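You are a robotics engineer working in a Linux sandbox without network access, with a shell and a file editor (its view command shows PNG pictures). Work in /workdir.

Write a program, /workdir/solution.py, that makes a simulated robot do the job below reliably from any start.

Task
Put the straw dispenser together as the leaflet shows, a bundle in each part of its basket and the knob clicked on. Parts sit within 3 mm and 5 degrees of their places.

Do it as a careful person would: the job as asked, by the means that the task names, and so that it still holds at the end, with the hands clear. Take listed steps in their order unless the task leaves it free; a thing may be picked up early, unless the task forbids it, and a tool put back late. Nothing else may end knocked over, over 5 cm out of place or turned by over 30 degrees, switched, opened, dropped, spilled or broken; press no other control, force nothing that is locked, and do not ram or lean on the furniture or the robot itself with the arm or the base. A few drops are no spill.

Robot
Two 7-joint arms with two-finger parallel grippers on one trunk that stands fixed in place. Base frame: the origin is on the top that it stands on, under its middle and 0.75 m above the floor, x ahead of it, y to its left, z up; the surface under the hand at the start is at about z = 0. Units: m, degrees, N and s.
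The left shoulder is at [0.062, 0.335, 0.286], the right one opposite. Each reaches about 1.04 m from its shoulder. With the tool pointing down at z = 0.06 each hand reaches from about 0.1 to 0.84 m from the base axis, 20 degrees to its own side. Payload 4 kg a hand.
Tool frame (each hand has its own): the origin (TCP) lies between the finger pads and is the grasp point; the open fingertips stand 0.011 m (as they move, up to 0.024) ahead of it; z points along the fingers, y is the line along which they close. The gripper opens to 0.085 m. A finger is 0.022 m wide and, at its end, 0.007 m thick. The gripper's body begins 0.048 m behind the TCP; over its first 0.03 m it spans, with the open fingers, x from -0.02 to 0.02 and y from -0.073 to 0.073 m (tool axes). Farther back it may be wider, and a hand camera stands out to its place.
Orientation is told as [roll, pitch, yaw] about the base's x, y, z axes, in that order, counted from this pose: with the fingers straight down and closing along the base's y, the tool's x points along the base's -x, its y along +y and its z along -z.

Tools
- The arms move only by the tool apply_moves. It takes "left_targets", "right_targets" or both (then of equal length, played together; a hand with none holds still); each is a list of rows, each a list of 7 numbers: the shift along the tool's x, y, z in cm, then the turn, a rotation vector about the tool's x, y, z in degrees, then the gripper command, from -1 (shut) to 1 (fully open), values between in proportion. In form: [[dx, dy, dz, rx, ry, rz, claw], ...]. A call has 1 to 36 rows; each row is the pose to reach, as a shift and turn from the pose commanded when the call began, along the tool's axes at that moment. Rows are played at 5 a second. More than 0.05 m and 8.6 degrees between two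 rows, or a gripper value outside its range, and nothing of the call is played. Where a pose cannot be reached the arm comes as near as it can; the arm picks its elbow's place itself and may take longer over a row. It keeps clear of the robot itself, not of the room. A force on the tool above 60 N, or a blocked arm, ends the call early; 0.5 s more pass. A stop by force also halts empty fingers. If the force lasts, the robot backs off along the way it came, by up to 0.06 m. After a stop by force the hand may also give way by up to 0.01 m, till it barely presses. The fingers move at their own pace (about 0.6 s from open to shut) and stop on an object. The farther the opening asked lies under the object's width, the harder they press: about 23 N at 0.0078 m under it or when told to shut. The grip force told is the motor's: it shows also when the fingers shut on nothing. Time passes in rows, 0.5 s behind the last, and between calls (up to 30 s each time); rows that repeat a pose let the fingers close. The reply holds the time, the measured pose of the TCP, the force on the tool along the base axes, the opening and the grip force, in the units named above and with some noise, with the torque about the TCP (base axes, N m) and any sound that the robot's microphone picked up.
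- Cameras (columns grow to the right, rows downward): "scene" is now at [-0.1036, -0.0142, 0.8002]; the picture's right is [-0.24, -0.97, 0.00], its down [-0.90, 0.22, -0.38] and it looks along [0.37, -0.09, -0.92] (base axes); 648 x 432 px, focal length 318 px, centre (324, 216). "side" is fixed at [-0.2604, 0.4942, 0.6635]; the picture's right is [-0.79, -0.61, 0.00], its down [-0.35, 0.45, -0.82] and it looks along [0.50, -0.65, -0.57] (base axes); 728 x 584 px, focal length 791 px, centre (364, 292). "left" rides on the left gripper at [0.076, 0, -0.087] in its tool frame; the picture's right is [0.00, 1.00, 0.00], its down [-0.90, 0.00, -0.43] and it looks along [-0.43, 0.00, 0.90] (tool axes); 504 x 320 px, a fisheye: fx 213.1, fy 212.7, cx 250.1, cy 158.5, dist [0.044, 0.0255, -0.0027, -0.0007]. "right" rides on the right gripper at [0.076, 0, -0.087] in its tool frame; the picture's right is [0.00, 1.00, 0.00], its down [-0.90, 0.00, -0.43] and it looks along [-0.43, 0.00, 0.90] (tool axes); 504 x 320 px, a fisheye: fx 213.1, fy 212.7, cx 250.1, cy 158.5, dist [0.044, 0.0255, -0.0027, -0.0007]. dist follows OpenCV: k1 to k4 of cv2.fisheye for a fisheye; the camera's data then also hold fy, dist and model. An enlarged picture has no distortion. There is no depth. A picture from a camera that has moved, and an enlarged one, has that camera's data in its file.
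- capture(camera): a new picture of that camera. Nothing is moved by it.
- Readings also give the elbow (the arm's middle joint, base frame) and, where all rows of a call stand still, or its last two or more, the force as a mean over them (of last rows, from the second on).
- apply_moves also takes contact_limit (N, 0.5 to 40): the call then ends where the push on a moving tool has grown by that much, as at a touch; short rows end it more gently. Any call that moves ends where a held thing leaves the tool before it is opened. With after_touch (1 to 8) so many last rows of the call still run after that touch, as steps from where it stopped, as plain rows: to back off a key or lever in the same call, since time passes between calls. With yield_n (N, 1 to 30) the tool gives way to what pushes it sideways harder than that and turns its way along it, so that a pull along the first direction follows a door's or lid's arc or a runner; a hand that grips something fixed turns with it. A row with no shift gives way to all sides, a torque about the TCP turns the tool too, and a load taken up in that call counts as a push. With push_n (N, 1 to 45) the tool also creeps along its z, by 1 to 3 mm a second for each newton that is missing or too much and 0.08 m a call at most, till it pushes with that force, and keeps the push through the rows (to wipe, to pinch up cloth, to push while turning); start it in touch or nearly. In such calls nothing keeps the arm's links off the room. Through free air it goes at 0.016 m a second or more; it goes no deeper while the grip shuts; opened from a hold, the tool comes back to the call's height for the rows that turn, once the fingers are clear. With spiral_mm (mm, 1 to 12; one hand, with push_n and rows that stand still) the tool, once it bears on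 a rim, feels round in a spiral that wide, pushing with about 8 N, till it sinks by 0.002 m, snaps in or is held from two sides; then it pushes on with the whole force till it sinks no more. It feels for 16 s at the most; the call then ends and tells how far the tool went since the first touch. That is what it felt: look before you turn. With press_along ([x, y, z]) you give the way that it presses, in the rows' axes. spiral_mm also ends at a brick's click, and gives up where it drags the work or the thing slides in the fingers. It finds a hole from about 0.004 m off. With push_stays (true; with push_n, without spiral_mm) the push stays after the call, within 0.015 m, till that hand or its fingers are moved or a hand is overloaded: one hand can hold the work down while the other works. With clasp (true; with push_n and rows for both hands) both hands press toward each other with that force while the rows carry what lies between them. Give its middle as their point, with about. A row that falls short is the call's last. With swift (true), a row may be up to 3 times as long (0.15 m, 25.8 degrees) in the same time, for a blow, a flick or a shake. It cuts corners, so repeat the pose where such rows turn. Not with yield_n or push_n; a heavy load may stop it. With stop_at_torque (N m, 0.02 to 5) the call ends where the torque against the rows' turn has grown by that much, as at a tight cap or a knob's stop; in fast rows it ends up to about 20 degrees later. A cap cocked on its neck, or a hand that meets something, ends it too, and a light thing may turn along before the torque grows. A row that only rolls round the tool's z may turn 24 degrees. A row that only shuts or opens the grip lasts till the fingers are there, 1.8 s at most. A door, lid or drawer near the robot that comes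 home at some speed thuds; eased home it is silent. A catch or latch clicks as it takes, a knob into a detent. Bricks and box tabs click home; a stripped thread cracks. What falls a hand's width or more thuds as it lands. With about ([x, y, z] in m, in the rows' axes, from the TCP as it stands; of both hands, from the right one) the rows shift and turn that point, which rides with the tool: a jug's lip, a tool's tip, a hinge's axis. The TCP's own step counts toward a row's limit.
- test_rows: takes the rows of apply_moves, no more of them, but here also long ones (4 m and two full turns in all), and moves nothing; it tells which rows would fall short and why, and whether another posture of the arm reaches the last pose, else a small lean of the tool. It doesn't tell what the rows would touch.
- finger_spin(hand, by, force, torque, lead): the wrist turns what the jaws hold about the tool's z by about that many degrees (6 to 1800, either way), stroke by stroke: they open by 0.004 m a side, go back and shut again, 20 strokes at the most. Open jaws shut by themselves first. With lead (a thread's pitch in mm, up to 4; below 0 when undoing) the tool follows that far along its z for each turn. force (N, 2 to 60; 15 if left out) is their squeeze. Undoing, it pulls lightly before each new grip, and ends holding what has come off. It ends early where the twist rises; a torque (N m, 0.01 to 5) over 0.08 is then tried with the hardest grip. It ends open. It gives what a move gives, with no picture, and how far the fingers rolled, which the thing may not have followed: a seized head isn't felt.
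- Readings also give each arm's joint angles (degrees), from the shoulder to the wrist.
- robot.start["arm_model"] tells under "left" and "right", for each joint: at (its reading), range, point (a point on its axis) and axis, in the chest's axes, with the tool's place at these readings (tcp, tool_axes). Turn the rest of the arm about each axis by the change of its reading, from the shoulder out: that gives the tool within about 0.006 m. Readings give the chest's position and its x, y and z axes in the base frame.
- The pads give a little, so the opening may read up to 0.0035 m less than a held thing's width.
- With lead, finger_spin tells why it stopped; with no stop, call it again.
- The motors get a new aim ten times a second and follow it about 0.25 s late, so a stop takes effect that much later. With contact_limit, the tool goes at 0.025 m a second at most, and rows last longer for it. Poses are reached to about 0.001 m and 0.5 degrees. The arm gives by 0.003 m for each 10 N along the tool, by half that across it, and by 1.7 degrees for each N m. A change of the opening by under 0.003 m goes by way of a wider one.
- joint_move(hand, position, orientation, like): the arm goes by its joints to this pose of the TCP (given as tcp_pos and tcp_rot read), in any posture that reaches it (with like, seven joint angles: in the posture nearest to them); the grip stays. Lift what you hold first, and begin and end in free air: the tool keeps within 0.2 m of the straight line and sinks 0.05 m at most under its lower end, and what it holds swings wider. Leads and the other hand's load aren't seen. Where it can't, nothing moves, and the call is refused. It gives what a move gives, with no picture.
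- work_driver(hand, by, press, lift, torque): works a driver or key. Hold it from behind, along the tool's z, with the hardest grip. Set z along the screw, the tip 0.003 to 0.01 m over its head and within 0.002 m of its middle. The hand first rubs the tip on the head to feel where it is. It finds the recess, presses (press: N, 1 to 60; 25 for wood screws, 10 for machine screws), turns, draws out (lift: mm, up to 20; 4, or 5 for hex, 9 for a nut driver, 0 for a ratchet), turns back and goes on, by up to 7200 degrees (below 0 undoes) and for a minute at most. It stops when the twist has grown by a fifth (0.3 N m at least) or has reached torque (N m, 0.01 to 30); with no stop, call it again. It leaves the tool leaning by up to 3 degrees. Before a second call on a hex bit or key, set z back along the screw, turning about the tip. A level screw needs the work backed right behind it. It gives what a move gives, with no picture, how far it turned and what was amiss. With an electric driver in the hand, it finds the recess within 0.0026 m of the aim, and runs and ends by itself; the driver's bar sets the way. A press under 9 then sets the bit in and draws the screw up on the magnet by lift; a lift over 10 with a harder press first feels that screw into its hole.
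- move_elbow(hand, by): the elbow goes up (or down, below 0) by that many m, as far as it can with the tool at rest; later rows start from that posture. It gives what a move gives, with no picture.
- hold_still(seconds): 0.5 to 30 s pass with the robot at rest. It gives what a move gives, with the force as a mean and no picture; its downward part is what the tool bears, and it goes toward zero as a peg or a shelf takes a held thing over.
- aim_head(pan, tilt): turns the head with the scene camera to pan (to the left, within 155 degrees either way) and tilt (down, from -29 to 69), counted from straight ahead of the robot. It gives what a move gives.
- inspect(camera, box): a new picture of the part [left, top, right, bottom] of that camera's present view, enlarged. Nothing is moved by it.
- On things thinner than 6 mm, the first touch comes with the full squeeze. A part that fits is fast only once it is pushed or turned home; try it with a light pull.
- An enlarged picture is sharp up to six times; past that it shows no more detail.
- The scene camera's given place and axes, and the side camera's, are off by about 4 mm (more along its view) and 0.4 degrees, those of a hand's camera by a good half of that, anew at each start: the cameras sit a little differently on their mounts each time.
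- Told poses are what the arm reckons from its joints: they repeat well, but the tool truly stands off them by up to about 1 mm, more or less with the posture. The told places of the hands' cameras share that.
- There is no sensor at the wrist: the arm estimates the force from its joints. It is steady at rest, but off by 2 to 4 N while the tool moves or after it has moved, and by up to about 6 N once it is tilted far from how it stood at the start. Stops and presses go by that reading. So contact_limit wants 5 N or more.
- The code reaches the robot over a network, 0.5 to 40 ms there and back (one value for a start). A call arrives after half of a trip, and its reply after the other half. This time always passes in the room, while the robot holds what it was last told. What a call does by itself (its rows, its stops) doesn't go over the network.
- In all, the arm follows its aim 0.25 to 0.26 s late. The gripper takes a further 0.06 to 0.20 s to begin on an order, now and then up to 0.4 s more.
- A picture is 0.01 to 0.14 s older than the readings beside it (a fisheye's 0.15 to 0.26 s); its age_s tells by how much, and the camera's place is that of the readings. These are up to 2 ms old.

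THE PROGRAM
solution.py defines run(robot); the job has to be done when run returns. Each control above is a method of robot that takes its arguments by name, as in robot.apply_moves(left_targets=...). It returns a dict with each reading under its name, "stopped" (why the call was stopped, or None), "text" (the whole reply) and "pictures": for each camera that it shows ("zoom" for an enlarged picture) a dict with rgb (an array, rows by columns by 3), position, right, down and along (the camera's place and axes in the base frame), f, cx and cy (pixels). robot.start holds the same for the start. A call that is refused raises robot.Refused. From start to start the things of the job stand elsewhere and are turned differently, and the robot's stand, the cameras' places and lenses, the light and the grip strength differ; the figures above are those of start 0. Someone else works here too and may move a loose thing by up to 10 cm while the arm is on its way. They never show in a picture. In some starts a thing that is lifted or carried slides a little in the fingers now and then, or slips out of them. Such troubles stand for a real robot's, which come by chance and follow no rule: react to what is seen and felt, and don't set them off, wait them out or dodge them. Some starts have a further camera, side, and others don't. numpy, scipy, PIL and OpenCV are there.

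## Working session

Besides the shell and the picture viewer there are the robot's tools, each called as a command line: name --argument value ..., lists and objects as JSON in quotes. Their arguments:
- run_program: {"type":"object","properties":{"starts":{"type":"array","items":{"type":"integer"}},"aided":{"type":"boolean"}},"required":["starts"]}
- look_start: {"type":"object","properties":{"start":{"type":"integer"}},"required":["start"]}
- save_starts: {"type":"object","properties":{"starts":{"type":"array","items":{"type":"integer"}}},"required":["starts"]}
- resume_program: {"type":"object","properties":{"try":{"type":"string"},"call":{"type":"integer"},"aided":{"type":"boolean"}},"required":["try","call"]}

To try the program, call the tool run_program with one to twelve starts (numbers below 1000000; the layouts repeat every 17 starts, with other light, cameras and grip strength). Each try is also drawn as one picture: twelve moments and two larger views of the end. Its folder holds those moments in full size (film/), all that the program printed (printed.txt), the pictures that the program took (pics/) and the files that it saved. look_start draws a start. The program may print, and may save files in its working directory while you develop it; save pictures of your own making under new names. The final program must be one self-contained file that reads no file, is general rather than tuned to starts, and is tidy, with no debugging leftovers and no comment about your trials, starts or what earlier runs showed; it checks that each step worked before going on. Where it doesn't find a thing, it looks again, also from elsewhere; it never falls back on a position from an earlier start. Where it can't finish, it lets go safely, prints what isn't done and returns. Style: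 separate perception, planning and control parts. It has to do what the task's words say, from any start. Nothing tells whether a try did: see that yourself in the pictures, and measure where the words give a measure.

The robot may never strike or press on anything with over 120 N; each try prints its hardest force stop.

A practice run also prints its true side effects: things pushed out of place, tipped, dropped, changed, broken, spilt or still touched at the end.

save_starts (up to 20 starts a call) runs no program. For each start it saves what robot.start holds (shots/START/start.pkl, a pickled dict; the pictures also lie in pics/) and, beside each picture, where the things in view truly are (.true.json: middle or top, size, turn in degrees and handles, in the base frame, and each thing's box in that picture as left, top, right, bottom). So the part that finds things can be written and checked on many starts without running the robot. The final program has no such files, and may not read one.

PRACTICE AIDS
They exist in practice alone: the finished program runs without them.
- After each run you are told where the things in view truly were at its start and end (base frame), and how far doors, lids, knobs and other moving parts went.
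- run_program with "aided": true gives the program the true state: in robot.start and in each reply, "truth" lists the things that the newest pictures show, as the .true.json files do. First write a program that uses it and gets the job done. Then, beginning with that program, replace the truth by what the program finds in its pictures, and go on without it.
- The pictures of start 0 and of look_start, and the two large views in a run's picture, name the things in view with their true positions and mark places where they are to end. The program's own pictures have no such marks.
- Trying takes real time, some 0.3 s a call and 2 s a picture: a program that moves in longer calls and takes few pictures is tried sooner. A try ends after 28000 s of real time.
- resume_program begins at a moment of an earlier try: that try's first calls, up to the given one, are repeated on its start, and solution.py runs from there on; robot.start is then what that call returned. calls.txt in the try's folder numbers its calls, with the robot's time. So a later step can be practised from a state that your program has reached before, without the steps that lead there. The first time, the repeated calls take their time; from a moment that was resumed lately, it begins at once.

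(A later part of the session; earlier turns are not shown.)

```bash
cd /workdir; cat src/40_plan.py
```

```text
# =====================================================================================================
# PLANNING
# =====================================================================================================

FINGERS_DOWN = np.diag([-1.0, 1.0, -1.0])
CRUISE = 0.19       # an empty hand travels at least this high, above all the parts
APPROACH = 0.06     # the straight way into a grasp and out of it
HOVER = 0.02        # a part is aimed from this far above where it first meets the dispenser
JAR_TOP, BASKET_RIM, ROD_TOP = 0.126, 0.048, 0.164      # in the dispenser, above the foot's underside
BUNDLE_RING = 0.013


@dataclass(eq=False)
class Part:
    name: str
    shape: Shape
    tilts: tuple        # at which it may lie about, besides upright
    width: float        # between the pads
    opening: float      # of the fingers round it
    tips: float         # height of the fingertips on it in a grip along its axis
    crosswise: tuple    # heights at which it may be gripped aslant
    leans: tuple        # tilts at which it may be put down
    mouth: float        # height of its base where it first meets the dispenser
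    seat: float         # height of its base when it is in place
    place: Place = None
    seated: bool = False


def parts_in_order():
    """The steps of the leaflet that follow the foot."""
    return [Part('jar', JAR, (10, 90), 0.056, 0.074, 0.092, (0.08, 0.065, 0.095, 0.04), (0, 90), 0.022, 0.008),
            Part('basket', BASKET, (11, 95), 0.006, 0.034, 0.124, (0.12, 0.09, 0.065), (0, 10), JAR_TOP, 0.012),
            *(Part(f'bundle {n}', BUNDLE, (90,), 0.0163, 0.034, 0.091, (0.093,), (0, 90), ROD_TOP, 0.015) for n in (1, 2, 3)),
            Part('lid', LID, (12, 180), 0.056, 0.074, 0.0075, (0.01,), (0, 20, 60), ROD_TOP, 0.120),
            Part('knob', KNOB, (90, 120, 180), 0.024, 0.042, 0.004, (0.01,), (0, 15, 90), ROD_TOP, 0.152)]


def shifted(pose, shift):
    return Pose(pose.point + shift, pose.axes)


def backed_off(pose, distance=APPROACH):
    return shifted(pose, -distance * pose.axes[:, 2])


def in_tool(tool, place):
    return Place((place.base - tool.point) @ tool.axes, place.axis @ tool.axes)


def in_room(tool, held):
    return Place(tool.point + tool.axes @ held.base, tool.axes @ held.axis)


def swing(a, b):
    """The least turn that takes one direction to another."""
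    return turn(unit(np.cross(a, b)) * angle_between(a, b))


def cheapest_first(options, further_cost):
    """Yields (total cost, option) in rising order, working the dear further cost out only where needed."""
    heap = [(cost, i, False) for i, (cost, _) in enumerate(options) if np.isfinite(cost)]
    heapq.heapify(heap)
    while heap:
        cost, i, complete = heapq.heappop(heap)
        if not complete:
            heapq.heappush(heap, (cost + further_cost(options[i][1]), i, True))
        elif np.isfinite(cost):
            yield cost, options[i][1]


# ---- The hand and the arm -------------------------------------------------------------------------------

def tips_ahead(opening):
    """How far the fingertips stand ahead of the TCP: they swing forward as they close."""
    return 0.024 - 0.0572 + np.sqrt(0.0572 ** 2 - (opening / 2 - 0.0055) ** 2)


def box_skin(low, high, step):
    points = grid(*(np.linspace(a, b, 2 + int((b - a) / step)) for a, b in zip(low, high)))
    return points[np.any(np.isclose(points, low) | np.isclose(points, high), axis=1)]


@lru_cache(maxsize=None)
def hand_skin(opening, with_pads=True):
    """Points on the hand, its camera and the wrist, in the tool frame."""
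    gap, tip = opening / 2 / MM, tips_ahead(opening) / MM
    half = [box_skin((-20, 0, -95), (20, 30, -48), 8), box_skin((-20, 30, -95), (20, 65 + 0.19 * gap, -42), 9),
            box_skin((-13, gap + 8, -48), (13, gap + 30, tip - 40), 9)]
    if with_pads:
        half += [box_skin((-11, gap, tip - 38), (11, gap + 13.5, tip - 6), 6), box_skin((-11, gap, tip - 6), (11, gap + 7, tip), 5)]
    mounts = [box_skin((38, -18, -115), (97, 18, -80), 10), box_skin((30, -45, -165), (75, 45, -135), 13),
              box_skin((-58, -17, -122), (-33, 17, -83), 10)]
    wrist = [(38 if z > -135 else 46) * heading(azimuth) + z * UP
             for z in (-88, -105, -125, *range(-145, -380, -26)) for azimuth in range(0, 360, 20)]
    return np.concatenate([*half, np.concatenate(half) * [1, -1, 1], *mounts, wrist]) * MM


def swept(points, poses):
    return np.concatenate([pose.point + points @ pose.axes.T for pose in poses])


class Reach:
    """An arm with its elbow up. Twist is the tool's roll from where the camera points away from the shoulder."""
    UPPER, FORE, HAND = 0.4208, 0.3143, 0.3094

    def __init__(self, hand):
        self.shoulder = np.array([0.062, 0.335 if hand == 'left' else -0.335, 0.286])

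    def links(self, point, along):
        span = point - self.HAND * along - self.shoulder
        length, way = np.linalg.norm(span), unit(span)
        out = np.clip((self.UPPER ** 2 - self.FORE ** 2 + length ** 2) / (2 * length), -self.UPPER, self.UPPER)
        upper = out * way + np.sqrt(self.UPPER ** 2 - out ** 2) * unit(UP - way[2] * way)
        return upper, span - upper

    def pose(self, point, along, twist):
        y = unit(np.cross(along, self.links(point, along)[1]))
        return Pose(np.asarray(point, float), np.column_stack([np.cross(y, along), y, along]) @ turn(twist * UP))

    def twist(self, pose):
        roll = self.pose(pose.point, pose.axes[:, 2], 0).axes.T @ pose.axes
        return np.degrees(np.arctan2(roll[1, 0], roll[0, 0]))

    def joints(self, pose):
        """The joint angles for a pose with the fingers down."""
        upper, fore = map(unit, self.links(pose.point, pose.axes[:, 2]))
        return [-np.degrees(np.arctan2(fore[1], fore[0])), np.degrees(np.arcsin(upper @ unit(fore * [1, 1, 0]))), 0.0,
                angle_between(upper, fore), 0.0, angle_between(fore, pose.axes[:, 2]), self.twist(pose)]

    def strain(self, pose, most_twist=140):
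        """A cost that grows toward the arm's limits and is infinite beyond them."""
        upper, fore = self.links(pose.point, pose.axes[:, 2])
        length, bend, twist = np.linalg.norm(upper + fore), angle_between(unit(fore), pose.axes[:, 2]), abs(self.twist(pose))
        margin = min((length - 0.255) / 0.05, (0.722 - length) / 0.04, (bend - 20) / 25, (113 - bend) / 10,
                     (np.hypot(*(upper + fore)[:2]) - 0.09) / 0.08, (most_twist - twist) / 50)
        return np.inf if margin < 0 else 0.3 * max(1 - margin, 0) ** 2

    def glide(self, start, start_twist, goal, via=None, step=0.035):
        """Poses, a row apart, from one pose to another. The wrist turns the way that its limits allow."""
        via = (start.point + goal.point) / 2 if via is None else via
        twist = self.twist(goal)
        count = 1 + int(max(np.linalg.norm(goal.point - start.point) / step, abs(twist - start_twist) / 7.5))
        while count < 150:
            poses = [self.pose((1 - s) ** 2 * start.point + 2 * s * (1 - s) * via + s ** 2 * goal.point,
                               unit((1 - s) * start.axes[:, 2] + s * goal.axes[:, 2]), (1 - s) * start_twist + s * twist)
                     for s in np.linspace(0, 1, count + 1)]
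            excess = max(max(np.linalg.norm(b.point - a.point) / 1.2 / step, turn_between(a, b) / 7.8)
                         for a, b in zip(poses, poses[1:]))
            if excess <= 1:
                return poses[1:]
            count = 1 + int(count * excess)
        return None


def turn_between(a, b):
    return np.degrees(np.arccos(np.clip((np.sum(a.axes * b.axes) - 1) / 2, -1, 1)))


def straight(start, goal, step):
    """Poses, a row apart, along a straight line, for moves that turn the tool little."""
    roll = Rotation.from_matrix(goal.axes @ start.axes.T).as_rotvec(degrees=True)
    count = 1 + int(max(np.linalg.norm(goal.point - start.point) / step, np.linalg.norm(roll) / 5))
    return [Pose(start.point + s * (goal.point - start.point), turn(s * roll) @ start.axes)
            for s in np.arange(1, count + 1) / count]


# ---- What stands in the way -------------------------------------------------------------------------------

def box(middle, half, axes=np.eye(3)):
    """The distance from a box, as a function of points."""
    def distance(points):
        excess = np.abs((points - middle) @ axes) - half
        return np.linalg.norm(np.maximum(excess, 0), axis=-1) + np.minimum(excess.max(axis=-1), 0)
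    return distance


MAST_FOOT = Shape([(0, 0, 0), (62, 0, 0), (62, 45, 0), (40, 45, 0), (40, 90, 0), (0, 90, 0)])
ROBOT_BODY = [partial(MAST_FOOT.distance, upright([0, 0, 0])), box([-0.0225, 0, 0.095], [0.0975, 0.026, 0.01]),
              box([-0.09, 0, 0.4], [0.02, 0.02, 0.32], turn([0, -16.7, 0])),
              *(box([0.05, y, 0.17], [0.055, 0.055, 0.17]) for y in (0.335, -0.335))]


class Room:
    """The counter with all that stands on it."""

    def __init__(self, parts):
        self.parts = parts
        self.foot = None
        self.furnish(None, None)
        self.set_clutter(np.zeros(level_grid(CLUTTER_STEP).shape[:2]))

    def furnish(self, board, leaflet):
        self.floors, self.fixtures = [lambda points: points[..., 2]], list(ROBOT_BODY)
        if board is not None:
            origin, axes = board * [1, 1, 0], turn(board[2] * UP)
            self.floors.append(box(origin, [*BOARD_HALF, BOARD_TOP], axes))
            self.fixtures.append(box(origin + axes @ BLOCK_TOP * [1, 1, 0], [*BLOCK_HALF, BLOCK_TOP[2]], axes))
        if leaflet is not None:
            origin, axes = leaflet * [1, 1, 0], turn(leaflet[2] * UP)
            rise, behind = axes @ LEAFLET_RISE, axes @ np.cross([0, 1, 0], unit(LEAFLET_RISE))
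            self.fixtures.append(box(origin + rise / 2 + 0.1 * behind, [0.1, LEAFLET_HALF_WIDTH, np.linalg.norm(rise) / 2],
                                     np.column_stack([behind, axes[:, 1], unit(rise)])))
            self.fixtures.append(lambda points: origin[0] + rise[0] + 0.05 - points[..., 0])

    def set_clutter(self, heights):
        levels = np.arange(0, 0.22, CLUTTER_STEP)
        empty = np.pad(levels >= heights[..., None], [(0, 0), (0, 0), (0, 1)])
        empty[..., -1] = True
        self.clutter_gaps = CLUTTER_STEP * (ndimage.distance_transform_edt(empty) - 0.5) if heights.any() else np.ones(empty.shape)

    def clutter(self, points):
        cells = (points - [WORK_AREA[0][0], WORK_AREA[1][0], 0]) / CLUTTER_STEP
        return ndimage.map_coordinates(self.clutter_gaps, np.moveaxis(cells, -1, 0), order=1, cval=1.0)

    def solids(self, without=None):
        """The foot and the parts whose places are known, as (shape, place)."""
        known = [(part.shape, part.place) for part in self.parts if part is not without and part.place is not None]
        return known if self.foot is None else [(FOOT, self.foot), *known]

    def taken(self, points, margin=3 * MM):
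        """Which points lie in or just by a known thing."""
        return np.any([distance(points) < margin for distance in self.fixtures] +
                      [encloses(shape, place, points, margin) for shape, place in self.solids()], axis=0)

    def ground(self, point):
        """The height of the ground under a point: the counter's or the board's."""
        return BOARD_TOP * any(floor(point * [1, 1, 0]) < 0 for floor in self.floors[1:])

    def cost(self, points, without=None, comfort=0.02):
        """Grows as the points near things and is infinite where they touch one. Clutter, whose shape is
        only roughly known, never forbids; the ground, which is known best, may be neared the most."""
        gaps = [4 * floor(points).min() for floor in self.floors] + [fixture(points).min() for fixture in self.fixtures]
        gaps += [shape.distance(place, points).min() for shape, place in self.solids(without)]
        if min(gaps) < 0.5 * MM:
            return np.inf
        gaps = np.array([*gaps, max(self.clutter(points).min(), 0.0)])
        return float(np.sum(np.maximum(1 - gaps / comfort, 0) ** 2))

    def open_spots(self, without):
        """Places on level ground with room round them, as (cost, point), the nearer the foot the cheaper."""
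        ring = np.array([radius * heading(azimuth) for radius in (0.02, 0.045) for azimuth in range(0, 360, 30)])
        spots = []
        for spot in grid(np.arange(0.12, 0.42, 0.03), np.arange(-0.3, 0.34, 0.03), [0.0]):
            levels = {self.ground(point) for point in spot + ring}
            if len(levels) == 1:
                spot = spot + levels.pop() * UP
                around = np.concatenate([spot + ring + level * UP for level in (0.01, 0.04, 0.09)])
                spots.append((self.cost(around, without, comfort=0.03) + 0.5 * apart(spot, self.foot.base), spot))
        return sorted((entry for entry in spots if np.isfinite(entry[0])), key=lambda entry: entry[0])


# ---- Grasps, deliveries, viewpoints and routes ----------------------------------------------------------------

Plan = namedtuple('Plan', 'hand grasp delivery direct')     # direct: into the dispenser, not by a rest on the counter


class Planner:
    def __init__(self, room):
        self.room = room
        self.reach = {hand: Reach(hand) for hand in HANDS}

    def plans(self, part, seats, hand_out, shunned):
        """Ways to take a part up and deliver it, the best first."""
        across = np.cross(UP, part.place.axis)
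        y = unit(across) if np.linalg.norm(across) > 0.02 else np.array([0.0, 1.0, 0.0])
        frame = np.column_stack([np.cross(y, part.place.axis), y, part.place.axis])
        grips = list(self.grips(part))
        spots = lru_cache(maxsize=None)(lambda: self.rests(part, seats))
        options = []
        for (i, (cost, slant, grip)), spin in product(enumerate(grips), range(0, 360, 15)):
            axes = frame @ turn(spin * UP)
            grasp = Pose(part.place.base + axes @ grip.point, axes @ grip.axes)
            tilt = angle_between(grasp.axes[:, 2], -UP)
            if tilt < 66:
                cost_here = cost + 0.15 * (tilt / 45) ** 2 + (abs(grasp.axes[2, 1]) if slant else 0)
                for hand, direct in product(HANDS, (True, False) if slant == 0 or part.shape is BUNDLE else (False,)):
                    tried = sum(other.hand == hand and turn_between(other.grasp, grasp) < 25 for other in shunned)
                    options.append((cost_here + 0.1 * (hand != hand_out) + 0.7 * (not direct) + 0.4 * tried, (hand, i, grasp, direct)))

        @lru_cache(maxsize=None)
        def delivery(hand, i, direct):
            held = in_tool(grips[i][2], upright([0, 0, 0]))
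            ways = self.insertions(hand, part, held, seats) if direct else self.set_downs(hand, part, held, spots())
            return next(ways, (np.inf, None))

        def further_cost(option):
            hand, i, grasp, direct = option
            cost = self.reach[hand].strain(grasp) + self.reach[hand].strain(backed_off(grasp))
            cost += self.grasp_cost(part, grasp) if np.isfinite(cost) else 0
            return cost + delivery(hand, i, direct)[0] if np.isfinite(cost) else cost

        for _, (hand, i, grasp, direct) in cheapest_first(options, further_cost):
            yield Plan(hand, grasp, delivery(hand, i, direct)[1], direct)

    @staticmethod
    def grips(part):
        """Tool poses on a part that stands at the origin, as (cost, slant from its axis, pose)."""
        ahead = tips_ahead(part.width)
        yield 0.0, 0, Pose((part.tips + ahead) * UP, FINGERS_DOWN)
        depths = (0.014, 0.007, 0.002) if part.shape is JAR else (0.007, 0.004, 0.001, -0.002)
        for slant, side, (rank, height), depth in product((15, 30, 45, 60, 75, 90, 120, 135), (1, -1), enumerate(part.crosswise), depths):
            axes = turn([0, side * slant, 0]) @ FINGERS_DOWN
            grip = Pose(height * UP + (depth - ahead) * axes[:, 2], axes)
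            if part.shape.distance(upright([0, 0, 0]), swept(hand_skin(part.width, False), [grip])).min() > 4 * MM:
                yield 0.1 + 0.15 * (min(slant, 60) / 45) ** 2 + 0.05 * rank + 15 * (depths[0] - depth), slant, grip

    def grasp_cost(self, part, grasp):
        way_in = swept(hand_skin(part.opening), [backed_off(grasp, share * APPROACH) for share in (0, 0.33, 0.67, 1)])
        lifted = part.shape.skin(part.place, 0.01) - APPROACH * grasp.axes[:, 2]
        return self.room.cost(np.concatenate([way_in, swept(hand_skin(part.width), [grasp]), lifted]), without=part)

    def insertions(self, hand, part, held, seats, now=None):
        """Tool poses that put a held part on one of the seats, as (cost, pose), the best first."""
        options = []
        for seat, spin in product(seats, range(0, 360, 15)):
            axes = turn(spin * UP) @ swing(FINGERS_DOWN @ held.axis, UP) @ FINGERS_DOWN
            cost = 0.0
            if part.shape is BUNDLE:
                radial = axes[:, 1] @ unit((seat - self.room.foot.base) * [1, 1, 0])
                cost = np.inf if abs(radial) > 0.3 else abs(radial)
            pose = self.release_pose(part, held, seat, axes)
            cost += self.reach[hand].strain(pose) + self.reach[hand].strain(self.hover_pose(part, held, pose))
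            options.append((cost + self.wrist_turn(hand, now, pose), pose))
        return cheapest_first(options, lambda pose: 0.3 * self.room.cost(swept(hand_skin(part.opening), [pose, backed_off(pose, 0.03)]), part))

    def release_pose(self, part, held, seat, axes):
        """Where the hand lets go: with the part on its seat or, for a bundle, with the fingers just over the jar."""
        point = seat - axes @ held.base
        if part.shape is BUNDLE:
            point[2] = self.room.foot.base[2] + JAR_TOP + 2.5 * MM - (hand_skin(part.width) @ axes[2]).min()
        return Pose(point, axes)

    def hover_pose(self, part, held, pose, above=HOVER):
        return shifted(pose, (self.room.foot.base[2] + part.mouth + above - in_room(pose, held).base[2]) * UP)

    def wrist_turn(self, hand, now, pose):
        return 0.0 if now is None else abs(self.reach[hand].twist(pose) - self.reach[hand].twist(now)) / 1500

    def rests(self, part, seats):
        """Open spots from which a hand that reaches the dispenser can take the part along its axis."""
        height = part.tips + tips_ahead(part.width)
        held = in_tool(Pose(height * UP, FINGERS_DOWN), upright([0, 0, 0]))
        able = [self.reach[hand] for hand in HANDS if next(self.insertions(hand, part, held, seats), None)]
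        spots = [(cost + min((reach.strain(reach.pose(spot + height * UP, -UP, 0)) for reach in able), default=0), spot)
                 for cost, spot in self.room.open_spots(part)]
        return sorted(spots, key=lambda entry: entry[0])[:20]

    def set_downs(self, hand, part, held, spots, now=None):
        """Tool poses that put a held part down on one of the spots, upright if that can be done."""
        options = []
        slant = angle_between(held.axis, -UP)
        for lean in (lean for lean in part.leans if lean == 0 or 0 <= slant - lean):
            top = turn(lean * unit(np.cross(held.axis, -UP))) @ held.axis
            for (cost, spot), spin in product(spots if slant - lean < 66 else (), range(0, 360, 30)):
                axes = turn(spin * UP) @ swing(FINGERS_DOWN @ top, UP) @ FINGERS_DOWN
                middle = spot + part.shape.resting(axes @ held.axis, 0) * UP
                options.append((cost + lean / 60, Pose(middle - axes @ part.shape.middle(held), axes)))

        def further_cost(pose):
            cost = self.reach[hand].strain(pose) + self.reach[hand].strain(backed_off(pose)) + self.wrist_turn(hand, now, pose)
            if np.isfinite(cost):
                points = [swept(hand_skin(part.width), [pose]), swept(hand_skin(part.opening), [pose, backed_off(pose)])]
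                cost += self.room.cost(np.concatenate(points), part)
            return cost

        return cheapest_first(options, further_cost)

    def viewpoint(self, hand, now, target, slopes, skin, without=None):
        """A pose from which the hand's camera sees the target, from above or from one of the slopes aside."""
        options = []
        for slope, spin, height in product(slopes, range(0, 360, 20), np.arange(CRUISE, 0.37, 0.025)):
            axes = turn(spin * UP) @ FINGERS_DOWN
            rise = height - CAMERA_ON_TOOL[2] - target[2]
            right, down, depth = CAMERA_AXES_ON_TOOL @ (-(slope + UP) @ axes)
            if rise > 0.14 and abs(right) < 0.65 * depth and -0.53 * depth < down < 0.05 * depth:
                pose = Pose(target + rise * (slope + UP) - axes @ CAMERA_ON_TOOL, axes)
                options.append((2 * height + 0.5 * apart(pose.point, now.point), pose))

        def further_cost(pose):
            cost = self.reach[hand].strain(pose) + 2 * self.wrist_turn(hand, now, pose)
            return cost + self.room.cost(swept(skin, [pose]), without, comfort=0.03) if np.isfinite(cost) else cost

        return cheapest_first(options, further_cost)

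    def route(self, hand, start, twist, goal, skin, without=None, lowest=CRUISE):
        """Rows from one pose to another: up, across at the lowest free height, and down."""
        reach = self.reach[hand]
        floor = max(min(start.point[2], goal.point[2]), lowest)
        sides = [None, *(np.array([x, (start.point[1] + goal.point[1]) / 2, 0]) for x in (0.2, 0.36, 0.5))]
        options = [(2 * (height - floor) + 0.1 * (side is not None), (height, side))
                   for height, side in product(np.arange(floor, 0.46, 0.025), sides)]
        routes = {}

        def further_cost(option):
            height, side = option
            ends = [shifted(pose, max(height - pose.point[2], 0) * UP) for pose in (start, goal)]
            via = None if side is None else side + max(end.point[2] for end in ends) * UP
            across = reach.glide(ends[0], twist + (reach.twist(ends[0]) - twist + 180) % 360 - 180, ends[1], via)
            if across is None or any(np.isinf(reach.strain(pose, 200)) for pose in across):
                return np.inf
            routes[id(option)] = straight(start, ends[0], 0.025) + across + straight(ends[1], goal, 0.025)
            return self.room.cost(swept(skin, [ends[0], *across]), without, comfort=0.03)

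        return next((routes[id(option)] for _, option in cheapest_first(options, further_cost)), None)
```

```bash
cd /workdir; cat src/50_control.py; cat dev/debug.py; cat build.sh
```

```text
# =====================================================================================================
# CONTROL
# =====================================================================================================

PARKING = {'left': (0.27, 0.5, 0.4), 'right': (0.25, -0.58, 0.4)}


class Mishap(Exception):
    """A step did not go as planned."""


class Arm:
    def __init__(self, robot, hand):
        self.robot, self.hand, self.reach = robot, hand, Reach(hand)
        self.opening = 0.085    # as it was last asked for
        self.part = None        # what the fingers hold
        self.held = None        # and its place in the tool frame
        self.parked = False
        self.read(robot.start)

    def read(self, reply):
        axes = Rotation.from_euler('xyz', reply[f'{self.hand}_tcp_rot'], degrees=True).as_matrix() @ FINGERS_DOWN
        self.pose = Pose(np.array(reply[f'{self.hand}_tcp_pos'], float), axes)
        self.width = reply[f'{self.hand}_gripper_width']
        self.twist = reply[f'{self.hand}_joint angles'][6]
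        self.said = reply.get('text', '')

    def skin(self):
        """Points on the hand and on what it holds, in the tool frame."""
        if self.part is None:
            return hand_skin(self.opening)
        return np.concatenate([hand_skin(self.part.width), self.part.shape.skin(self.held, 0.008)])

    def rows(self, poses):
        point, axes = self.pose
        return [[*map(float, 100 * (pose.point - point) @ axes),
                 *map(float, Rotation.from_matrix(axes.T @ pose.axes).as_rotvec(degrees=True)),
                 2 * self.opening / 0.085 - 1] for pose in poses]

    def call(self, method, **arguments):
        try:
            reply = method(**arguments)
        except self.robot.Refused as refusal:
            raise Mishap(f'the robot refused a move ({refusal})') from None
        self.read(reply)
        if self.part is not None and self.width < self.part.width - 0.004:
            name, self.part.place, self.part = self.part.name, None, None
            raise Mishap(f'the {name} slipped out of the fingers')
        return reply

    def follow(self, poses, **guard):
        """Plays the poses. With a guard, returns whether it ended the move; other stops are mishaps."""
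        self.parked = False
        for first in range(0, len(poses), 20):
            chunk = poses[first:first + 20]
            reply = self.call(self.robot.apply_moves, **{f'{self.hand}_targets': self.rows(chunk)}, **guard)
            if reply['stopped'] and guard:
                return True
            if reply['stopped'] or np.linalg.norm(self.pose.point - chunk[-1].point) > 0.006 or turn_between(self.pose, chunk[-1]) > 3:
                raise Mishap(f'the {self.hand} arm did not get where it should ({reply["stopped"] or "out of reach"})')
        return False

    def move(self, goal, step=0.02):
        self.follow(straight(self.pose, goal, step) + [goal])

    def move_exactly(self, goal):
        for _ in range(3):
            self.move(goal, 0.008)
            if np.linalg.norm(self.pose.point - goal.point) < 0.35 * MM:
                break

    def feel(self, goal, force, step=2 * MM):
        """Moves slowly toward a pose and returns whether it touched something on the way."""
        return self.follow(straight(self.pose, goal, step), contact_limit=force)

    def open(self, opening):
        self.part, self.opening = None, opening
        self.follow([self.pose] * 2)

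    def grip(self, part):
        self.opening = 0.0
        self.follow([self.pose] * 3)
        if abs(self.width - part.width) > 0.0035:
            raise Mishap(f'the fingers did not close on the {part.name}')
        self.part, self.held = part, in_tool(self.pose, part.place)

    def can_reach(self, poses):
        """Asks the robot, which also knows its own body, whether the arm can go through these poses."""
        way, now, twist = [], self.pose, self.twist
        for pose in poses:
            twist += (self.reach.twist(now) - twist + 180) % 360 - 180
            way += (self.reach.glide(now, twist, pose) or [pose])[::-7][::-1]
            now, twist = pose, self.reach.twist(pose)
        try:
            return 'would fall short' not in self.robot.test_rows(**{f'{self.hand}_targets': self.rows(way[-36:])})['text']
        except self.robot.Refused:
            return True

    def park(self):
        """Takes the arm aside, clear of the other one and of the pictures, into its usual posture."""
        if not self.parked:
            if self.pose.point[2] < 0.33:
                self.move(shifted(self.pose, (0.335 - self.pose.point[2]) * UP))
            pose = self.reach.pose(np.array(PARKING[self.hand]), -UP, float(np.clip(self.twist, -90, 90)))
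            self.call(self.robot.joint_move, hand=self.hand, position=pose.point.tolist(), like=[float(q) for q in self.reach.joints(pose)],
                      orientation=Rotation.from_matrix(pose.axes @ FINGERS_DOWN).as_euler('xyz', degrees=True).tolist())
            self.parked = True


class Cameras:
    def __init__(self, robot):
        self.robot = robot
        self.lenses = robot.start['pictures']
        self.mounts = {camera: np.zeros(6) for camera in ('scene', *HANDS)}

    def enlarge(self, camera, low, high):
        size = self.lenses[camera]['rgb'].shape[1::-1]
        corners = np.clip([*np.floor(low), *np.ceil(high)], 0, size * 2)
        return self.robot.inspect(camera=camera, box=[int(c) for c in corners])['pictures']['zoom']

    def overview(self):
        """The work area as the head sees it, pieced together from four enlargements."""
        whole = View('scene', self.robot.capture(camera='scene')['pictures']['scene'])
        pixels = whole.pixels(np.concatenate([grid(*WORK_AREA, [0.0]), [[WORK_AREA[0][1], 0, 0.16]]]))
        middle, half = (pixels.min(axis=0) + pixels.max(axis=0)) / 2, np.ptp(pixels, axis=0) / 2
        tile = max(half[0] / 3, half[1] / 2) * np.array([3, 2]) + [6, 4]
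        lows = [middle - [3, 2] - corner * (tile - [6, 4]) for corner in grid([0, 1], [0, 1])]
        return View('scene', stitch([self.enlarge('scene', low, low + tile) for low in lows]), self.mounts['scene'])

    def wide(self, hand):
        """What a hand's camera sees above the fingers."""
        lens = self.lenses[hand]
        low, high = np.array([[-0.65, -0.75], [0.65, 0.26]]) * lens['f'] + [lens['cx'], lens['cy']]
        return View(hand, self.enlarge(hand, low, high), self.mounts[hand])

    def close_up(self, arm, shape, place, margin=0.012):
        lens = self.lenses[arm.hand]
        local = ((shape.skin(place, 0.01) - arm.pose.point) @ arm.pose.axes - CAMERA_ON_TOOL) @ CAMERA_AXES_ON_TOOL.T
        matrix = np.array([[lens['f'], 0, lens['cx']], [0, lens['f'], lens['cy']], [0, 0, 1]], float)
        pixels = cv2.fisheye.projectPoints(local[None], np.zeros(3), np.zeros(3), matrix, np.array(lens['dist'], float))[0][0]
        half = max(np.ptp(pixels, axis=0).max() / 2 + margin * lens['f'] / local[:, 2].mean(), 36)
        middle = (pixels.min(axis=0) + pixels.max(axis=0)) / 2
        return View(arm.hand, self.enlarge(arm.hand, middle - half, middle + half), self.mounts[arm.hand])


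# ---- development hooks (not part of the final file)
import pickle, time, traceback, functools
LOG = open('log.txt', 'w'); DUMP = []; T0 = time.process_time(); STATE = {'truth': {}, 'time': 0, 'calls': 0}
def log(*a):
    LOG.write('%6.1f %4d %5.0f ' % (STATE['time'], STATE['calls'], time.process_time() - T0) + ' '.join(str(x) for x in a) + '\n'); LOG.flush()
_print = print
def print(*a):
    _print(*a); log('PRINT', *a)
mm = lambda v: '[' + ' '.join('%.1f' % (x * 1000) for x in v) + ']'
NAMES = {FOOT: 'foot', JAR: 'jar', BASKET: 'basket', BUNDLE: 'bundle', LID: 'lid', KNOB: 'knob', JAR_RIM: 'rim', BUNDLE_END: 'end'}
def told(shape, place):
    n = NAMES.get(shape, '?'); m = shape.middle(place); s = '%s %s tilt %.1f' % (n, mm(m), angle_between(place.axis, UP))
    T = [t for t in STATE['truth'] if t['name'].endswith('jar' if n == 'rim' else n)]
    if T:
        t = min(T, key=lambda t: np.linalg.norm(m - t['centre'])); s += ' (err %s tilt %s)' % (mm(m - t['centre']), t['tilt'])
    return s
class Spy:
    def __init__(self, robot): self.__dict__.update(r=robot, start=robot.start, Refused=robot.Refused)
    def __getattr__(self, name):
        f = getattr(self.r, name)
        def call(**k):
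            STATE['calls'] += 1
            try: r = f(**k)
            except self.Refused as e: log('REFUSED', name, str(e)[:200]); raise
            STATE['time'] = r.get('time', STATE['time'])
            if r.get('truth'): STATE['truth'] = r['truth']
            ex = [l for l in r['text'].split('\n') if not l.startswith(('left_', 'right_', 'chest', 'head', 'time'))]
            if name == 'test_rows':
                if 'would fall short' in r['text']: log('   test', r['text'][:260].replace('\n', ' '))
            elif name in ('apply_moves', 'joint_move') and (ex or r['stopped'] or 'contact_limit' in k or name == 'joint_move'):
                h = k.get('hand') or ('left' if 'left_targets' in k else 'right')
                log('   ', name[:5], h[0], mm(r[h + '_tcp_pos']), 'F', r[h + '_contact_force'], 'w %.1f' % (r[h + '_gripper_width'] * 1000), 'q37', r[h + '_joint angles'][2::4], ' '.join(ex)[:200])
            return r
        return call
def raw(v): return dict(camera=v.camera, jpg=cv2.imencode('.png', v.rgb)[1], focal=v.focal, centre=v.centre, origin=v.origin, axes=v.axes)
def hook(owner, name, after):
    f = owner[name] if isinstance(owner, dict) else getattr(owner, name)
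    @functools.wraps(f)
    def g(*a, **k):
        r = f(*a, **k); after(r, *a, **k); return r
    if isinstance(owner, dict): owner[name] = g
    else: setattr(owner, name, g)
G = globals()
def keep(tag, shape, views, **k): DUMP.append(dict(tag=tag, shape=NAMES.get(shape), views=[raw(v) for v in views], truth=STATE['truth'], call=STATE['calls'], **{n: tuple(v) if isinstance(v, tuple) else v for n, v in k.items()}))
def _pin(r, shape, tilts, views, place): log('pin', told(shape, r[0]), '%.2f' % r[1], len(views)); keep('pin', shape, views, guess=place, place=r[0], score=r[1])
def _held(r, shape, view, guess, tool):
    log('held', told(shape, r[0]), '%.2f' % r[1], 'moved', mm((r[0].base - guess.base) @ tool.axes), '%.1f' % angle_between(r[0].axis, guess.axis)); keep('held', shape, [view], guess=guess, tool=tool, place=r[0], score=r[1])
def _stock(r, job, views):
    keep('survey', None, views)
    for s, p in job.room.solids(): log('survey', told(s, p), '%.2f' % likeness(s, views, s.middle(p)[None], p.axis[None], 0.8 * MM)[0])
def _plan(r, job, part, shunned):
    log('plan', part.name, r.hand, 'direct' if r.direct else 'staged', 'tilt %.0f twist %.0f slant %.0f' % (angle_between(r.grasp.axes[:, 2], -UP), job.planner.reach[r.hand].twist(r.grasp), angle_between(r.grasp.axes[:, 2], -part.place.axis)), 'cost %.2f' % job.planner.grasp_cost(part, r.grasp), 'to', mm(r.delivery.point))
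_fit = fit; DEPTH = [0]
def fit(shape, views, place, *a, **k):
    import sys
    r = _fit(shape, views, place, *a, **k); who = sys._getframe(1).f_code.co_name
    if who in ('pick', 'sight_dispenser', 'check', 'read_basket') and k.get('finest') != MM:
        log(who, told(shape, r[0]), '%.2f' % r[1], 'moved', mm(r[0].base - place.base)); keep(who, shape, views, guess=place, place=r[0], score=r[1])
    return r
hook(G, 'pin_down', _pin); hook(G, 'find_held', _held); hook(Job, 'take_stock', _stock); hook(Job, 'choose', _plan)
hook(G, 'divider_azimuth', lambda r, *a: log('dividers %.0f %.2f' % r, [(t['yaw'] + 90) % 120 for t in STATE['truth'] if t['name'].endswith('basket')]))
hook(Job, 'check', lambda r, job, part: log('CHECK', part.name, r))
hook(Arm, 'grip', lambda r, arm, part: log('grip', part.name, '%.1f' % (arm.width * 1000)))
def run(robot):
    try: Job(Spy(robot)).run()
    except Exception: log(traceback.format_exc()); _print(traceback.format_exc()[-700:])
    finally: pickle.dump(DUMP, open('dump.pkl', 'wb')); log('END')
#!/bin/sh
# ./build.sh [debug]: solution.py from src/*.py
cd /workdir; cat src/*.py > solution.py; [ "$1" = debug ] && cat dev/debug.py >> solution.py; python3 -c "import ast;ast.parse(open('solution.py').read())" && wc -l solution.py
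```

```bash
cd /workdir; cat src/60_job.py
```

```text
# =====================================================================================================
# THE JOB
# =====================================================================================================

ATTEMPTS = 7
STATIONS = ({'left': (0.27, 0.17), 'right': (0.27, -0.08)}, {'left': (0.2, -0.12), 'right': (0.2, 0.14)},
            {'left': (0.36, 0.3), 'right': (0.36, -0.28)})
ABOVE = [np.zeros(3)]
ASIDE = [0.4 * heading(azimuth) for azimuth in range(0, 360, 45)]
AIMS = [np.zeros(3), *(0.8 * MM * heading(a) for a in (0, 180, 90, 270)), *(1.6 * MM * heading(a) for a in (45, 225, 135, 315))]
RECOGNISED = 0.3    # the least likeness at which a close view is believed


class Job:
    def __init__(self, robot):
        self.robot = robot
        self.parts = parts_in_order()
        self.room = Room(self.parts)
        self.planner = Planner(self.room)
        self.cameras = Cameras(robot)
        self.arms = {hand: Arm(robot, hand) for hand in HANDS}
        self.surveys = 0
        self.surveyed = False   # whether the last survey can still be trusted
        self.fruitless = 0      # surveys in a row that did not lead to the part
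        self.mirages = []       # (shape, point) where a survey showed a part and a close look did not
        self.dividers, self.empty = None, []

    def run(self):
        for part in self.parts:
            if not self.complete(part):
                print('Not done: ' + ', '.join(other.name for other in self.parts if not other.seated))
                break
        else:
            print('The dispenser is together.')
        for arm in self.arms.values():
            self.withdraw(arm)

    def complete(self, part):
        """One step of the leaflet, taken up afresh after each mishap."""
        shunned, touched = [], False
        for _ in range(ATTEMPTS):
            try:
                if not self.surveyed or part.place is None:
                    self.survey()
                if touched and self.check(part):
                    return True
                self.fetch(part, shunned)
                touched = True
                self.insert(self.arm_out())
                if self.check(part):
                    return True
                print(f'The {part.name} is not in its place yet.')
            except Mishap as mishap:
                print(f'{part.name}: {mishap}.')
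                self.surveyed = False
                for arm in self.arms.values():
                    self.withdraw(arm)
        return False

    # ---- Getting about

    def arm_out(self):
        return next((arm for arm in self.arms.values() if not arm.parked), None)

    def bring_out(self, hand):
        for arm in self.arms.values():
            if arm.hand != hand:
                arm.park()
        return self.arms[hand]

    def travel(self, arm, goal):
        route = self.planner.route(arm.hand, arm.pose, arm.twist, goal, arm.skin(), arm.part, CRUISE if arm.part is None else 0)
        if route is None:
            raise Mishap(f'there is no free way for the {arm.hand} hand')
        arm.follow(route + [goal] * 2)

    def withdraw(self, arm):
        """Puts down what the hand holds and parks it. What fails on the way is passed over."""
        def lower_and_let_go():
            if arm.part is not None:
                arm.feel(shifted(arm.pose, -arm.pose.point[2] * UP), 6, 4 * MM)
                self.let_go(arm)

        def rise():
            if not arm.parked and arm.pose.point[2] < CRUISE:
                arm.open(max(arm.opening, min(arm.width + 0.015, 0.085)))
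                arm.move(backed_off(arm.pose))

        for step in (lambda: arm.part is None or self.set_down(arm), lower_and_let_go, rise, arm.park):
            try:
                step()
            except Mishap as mishap:
                print(f'While withdrawing: {mishap}.')

    # ---- Looking

    def survey(self):
        """Looks the whole counter over with the head and both hands, and finds all that is not yet in place."""
        for arm in self.arms.values():
            arm.park()
        if self.surveys == 0:
            self.robot.aim_head(pan=0, tilt=66)
        self.robot.hold_still(seconds=0.5)
        views = [self.cameras.overview()]
        for hand, arm in self.arms.items():
            twists = np.array([100, 0, -100, -100, 80]) * (1 if arm.twist > 0 else -1)
            for twist, height in zip(twists, (0.33, 0.33, 0.33, 0.21, 0.21)[:3 if self.surveys else 5]):
                station = np.array([*STATIONS[self.fruitless % len(STATIONS)][hand], height])
                self.travel(self.bring_out(hand), arm.reach.pose(station, -UP, twist))
                views.append(self.cameras.wide(hand))
        if self.surveys == 0:
            self.cameras.mounts.update(calibrate(views))
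        self.surveys += 1
        self.take_stock(views)
        self.surveyed = True

    def take_stock(self, views):
        def free_for(shape):
            mirages = [point for other, point in self.mirages if other is shape]
            return lambda points: ~np.any([self.room.taken(points)] + [np.linalg.norm(points - m, axis=-1) < 0.012 for m in mirages], axis=0)

        self.room.furnish(find_board(views), find_leaflet(views))
        self.room.foot = None
        for part in self.parts:
            part.place = None
        feet = search(FOOT, (), views, free_for(FOOT))
        if not feet:
            self.fruitless += 1
            raise Mishap('the foot is not to be seen')
        self.move_dispenser(FOOT.middle(feet[0]))
        for shape in (JAR, BASKET, BUNDLE, LID, KNOB):
            loose = [part for part in self.parts if part.shape is shape and not part.seated]
            if loose:
                for part, place in zip(loose, search(shape, loose[0].tilts, views, free_for(shape), len(loose))):
                    part.place = place
        self.room.set_clutter(clutter_heights(views, partial(self.room.taken, margin=0.012)))

    def move_dispenser(self, point):
        """Notes where the dispenser's axis stands, with the parts that are in it."""
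        self.room.foot = upright([point[0], point[1], self.room.ground(point)])
        for part in self.parts:
            if part.seated:
                part.place = None if part.shape is BUNDLE else upright(self.room.foot.base + part.seat * UP)

    def look(self, arm, shape, place, slopes, margin=0.012):
        """A close view of a place, from above or aside."""
        ways = self.planner.viewpoint(arm.hand, arm.pose, shape.middle(place), slopes, arm.skin(), arm.part)
        pose = next((pose for _, pose in islice(ways, 12) if arm.can_reach([pose])), None)
        if pose is None:
            raise Mishap(f'the {arm.hand} hand finds nowhere to look from')
        self.travel(arm, pose)
        return self.cameras.close_up(arm, shape, place, margin)

    def hand_for(self, point):
        """The arm that best reaches down on a point and, less so, on the dispenser."""
        def cost(arm):
            strains = [arm.reach.strain(arm.reach.pose(np.array([p[0], p[1], z]), -UP, 0))
                       for p, z in ((point, point[2]), (point, 0.25), (self.room.foot.base, 0.15), (self.room.foot.base, 0.3))]
            return np.minimum(strains, [2, 4, 0.5, 0.5]).sum() + 0.1 * arm.parked
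        return self.bring_out(min(self.arms.values(), key=cost).hand)

    def examine(self, part):
        """Finds a loose part's exact place from close by, and returns the views."""
        shape = part.shape
        arm = self.hand_for(shape.middle(part.place))
        views = [self.look(arm, shape, part.place, slopes) for slopes in (ABOVE, ASIDE)]
        place, score = pin_down(shape, part.tilts, views, part.place)
        if score > RECOGNISED and 40 < angle_between(place.axis, UP) < 140 and shape in (JAR, KNOB):
            ends = unit(place.axis * [1, 1, 0])
            views += [self.look(arm, shape, place, [side * slope * ends for slope in (0.55, 0.4)]) for side in (1, -1)]
            place, score = pin_down(shape, part.tilts, views, place)
        if score < RECOGNISED:
            self.mirages.append((shape, shape.middle(part.place)))
            self.fruitless += 1
            raise Mishap('it is not where it was seen')
        part.place = place

    def sight_dispenser(self, arm):
        """Finds the dispenser's axis from straight above, by the topmost part that is in it."""
        seated = [part.shape for part in self.parts if part.seated]
        shape, height = (LID, 0.120) if LID in seated else (JAR_RIM, JAR_TOP - JAR_RIM.height) if seated else (FOOT, 0.0)
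        for _ in range(3):
            guess = upright(self.room.foot.base + height * UP)
            view = self.look(arm, shape, guess, ABOVE)
            place, _ = fit(shape, [view], guess, 3 * MM * np.eye(3)[:2], blur=3 * MM, finest=MM, rounds=8)
            place, score = fit(shape, [view], place, 0.6 * MM * np.eye(3), blur=0.8 * MM, finest=shape.detail)
            if score > RECOGNISED and apart(place.base, guess.base) < 0.006:
                self.move_dispenser(place.base)
                return view
            self.seek_dispenser(arm)
        raise Mishap('the dispenser is not to be seen from close by')

    def seek_dispenser(self, arm):
        """Looks round for a dispenser that has been moved."""
        views = [self.cameras.wide(arm.hand)]
        self.look(arm, FOOT, self.room.foot, ASIDE)
        views += [self.cameras.wide(arm.hand), self.cameras.overview()]
        feet = search(FOOT, (), views, lambda points: np.linalg.norm(points - self.room.foot.base, axis=-1) < 0.16)
        if not feet:
            raise Mishap('the dispenser is not where it was')
        self.move_dispenser(FOOT.middle(feet[0]))

    def compartments(self):
        azimuths = self.dividers + np.array([60, 180, 300])
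        return [self.room.foot.base + BUNDLE_RING * heading(azimuth) for azimuth in azimuths]

    def read_basket(self, view):
        """Finds the dividers in a view from above, and returns the compartments that are still empty."""
        self.dividers, _ = divider_azimuth(view, self.room.foot.base + BASKET_RIM * UP)
        patch = grid(*[np.linspace(-4, 4, 9) * MM] * 2, [0.115])[None]
        return [point for point in self.compartments() if view.sample(np.float32(view.red()), point + patch).mean() < 0.35]

    def see_held(self, arm):
        shape, guess = arm.part.shape, in_room(arm.pose, arm.held)
        place, score = find_held(shape, self.cameras.close_up(arm, shape, guess, 0.02), guess, arm.pose)
        if score > 0.2:
            arm.held = in_tool(arm.pose, place)

    # ---- Handling

    def seats(self, part, empty=None):
        if part.shape is not BUNDLE:
            return [self.room.foot.base + part.seat * UP]
        return [point + part.seat * UP for point in (self.empty if empty is None else empty)]

    def fetch(self, part, shunned):
        """Gets a part into a hand that can put it in, if need be by standing it up on the counter first."""
        for _ in range(4):
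            if part.place is None:
                self.fruitless += 1
                raise Mishap('it is not to be seen')
            self.examine(part)
            self.fruitless = 0
            plan = self.choose(part, shunned)
            shunned.append(plan)
            self.pick(self.arms[plan.hand], part, plan.grasp)
            shunned.pop()
            if plan.direct:
                return
            self.set_down(self.arms[plan.hand])
        raise Mishap('it could not be stood up')

    def choose(self, part, shunned):
        for plan in islice(self.planner.plans(part, self.seats(part), self.arm_out().hand, shunned), 40):
            hover = backed_off(plan.grasp)
            over = [shifted(pose, max(0.22 - pose.point[2], 0) * UP) for pose in (hover, plan.delivery)]
            if self.bring_out(plan.hand).can_reach([over[0], hover, plan.grasp, hover, *over, plan.delivery]):
                return plan
        raise Mishap('no hand can take it where it is')

    def pick(self, arm, part, grasp):
        shape = part.shape
        arm.opening = part.opening
        self.travel(arm, backed_off(grasp))
        across = grasp.axes.T[:2]
        place, score = fit(shape, [self.cameras.close_up(arm, shape, part.place)], part.place, MM * across, blur=1.5 * MM, finest=shape.detail)
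        shift = place.base - part.place.base
        if score < 0.8 * RECOGNISED or np.linalg.norm(shift) > 0.004:
            raise Mishap('it has been moved')
        part.place, grasp = place, shifted(grasp, shift * [1, 1, 0])
        arm.move(backed_off(grasp, 0.9 * APPROACH))
        if arm.feel(grasp, 9, 4 * MM):
            raise Mishap('the fingers met something on the way in')
        arm.move_exactly(grasp)
        arm.grip(part)
        arm.move(backed_off(arm.pose), 0.012)

    def let_go(self, arm, opening=None):
        part = arm.part
        part.place = in_room(arm.pose, arm.held)
        arm.open(opening or part.opening)
        arm.move(backed_off(arm.pose), 0.012)

    def set_down(self, arm):
        part = arm.part
        spots = self.planner.rests(part, self.seats(part))
        ways = self.planner.set_downs(arm.hand, part, arm.held, spots, arm.pose)
        pose = next((pose for _, pose in islice(ways, 20) if arm.can_reach([shifted(pose, 0.1 * UP), pose, backed_off(pose)])), None)
        if pose is None:
            raise Mishap('there is nowhere to put it down')
        self.travel(arm, shifted(pose, 0.035 * UP))
        lower = self.planner.set_downs
        planned = in_room(pose, arm.held)
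        self.see_held(arm)
        axes = swing(pose.axes @ arm.held.axis, planned.axis) @ pose.axes
        pose = Pose(part.shape.middle(planned) - axes @ part.shape.middle(arm.held), axes)
        arm.move(shifted(pose, 0.012 * UP), 0.01)
        arm.feel(shifted(pose, -2 * MM * UP), 5, 1.5 * MM)
        self.let_go(arm)

    def insert(self, arm):
        part = arm.part
        view = self.sight_dispenser(arm)
        if part.shape is BUNDLE:
            self.empty = self.read_basket(view)
        self.see_held(arm)
        seats = self.seats(part)
        ways = self.planner.insertions(arm.hand, part, arm.held, seats, arm.pose)
        hover = partial(self.planner.hover_pose, part)
        pose = next((pose for _, pose in islice(ways, 20) if arm.can_reach([hover(arm.held, pose), pose])), None)
        if pose is None:
            raise Mishap('the hand cannot bring it to its place')
        seat = min(seats, key=lambda point: apart(point, in_room(pose, arm.held).base))
        self.travel(arm, hover(arm.held, pose))
        for aim in AIMS:
            self.see_held(arm)
            pose = self.planner.release_pose(part, arm.held, seat + aim, swing(pose.axes @ arm.held.axis, UP) @ pose.axes)
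            arm.move_exactly(hover(arm.held, pose, 5 * MM))
            if self.push_home(arm, part, pose):
                self.let_go(arm, 0.028 if part.shape is BUNDLE else None)
                return
            arm.move(hover(arm.held, pose), 0.01)
        raise Mishap('it does not go in')

    @staticmethod
    def push_home(arm, part, pose):
        """Lowers the part to its seat by touch. Returns whether it got there and, for the knob, clicked."""
        if part.shape is BUNDLE:
            return not arm.feel(pose, 6, 2.5 * MM) or arm.pose.point[2] < pose.point[2] + 3 * MM
        arm.feel(shifted(pose, -3 * MM * UP), 6)
        return arm.pose.point[2] < pose.point[2] + 2.5 * MM

    def check(self, part):
        """Looks whether a part sits in its place. One that is found there askew can be taken up again."""
        arm = self.hand_for(self.room.foot.base + JAR_TOP * UP)
        shape, seat = part.shape, upright(self.room.foot.base + part.seat * UP)
        if shape is BUNDLE:
            self.empty = self.read_basket(self.sight_dispenser(arm))
            part.seated = 3 - len(self.empty) > sum(other.seated for other in self.parts if other.shape is BUNDLE)
        else:
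            views = [self.look(arm, shape, seat, slopes) for slopes in (ABOVE, ASIDE)]
            place, score = pin_down(shape, (), views, seat)
            part.seated = score > 0.25 and np.linalg.norm(place.base - seat.base) < 3 * MM and angle_between(place.axis, UP) < 4
            if score > RECOGNISED and not part.seated:
                part.place = place
            if shape is BASKET and part.seated:
                self.empty = self.read_basket(views[0])
        self.move_dispenser(self.room.foot.base)
        return part.seated


def run(robot):
    Job(robot).run()
```

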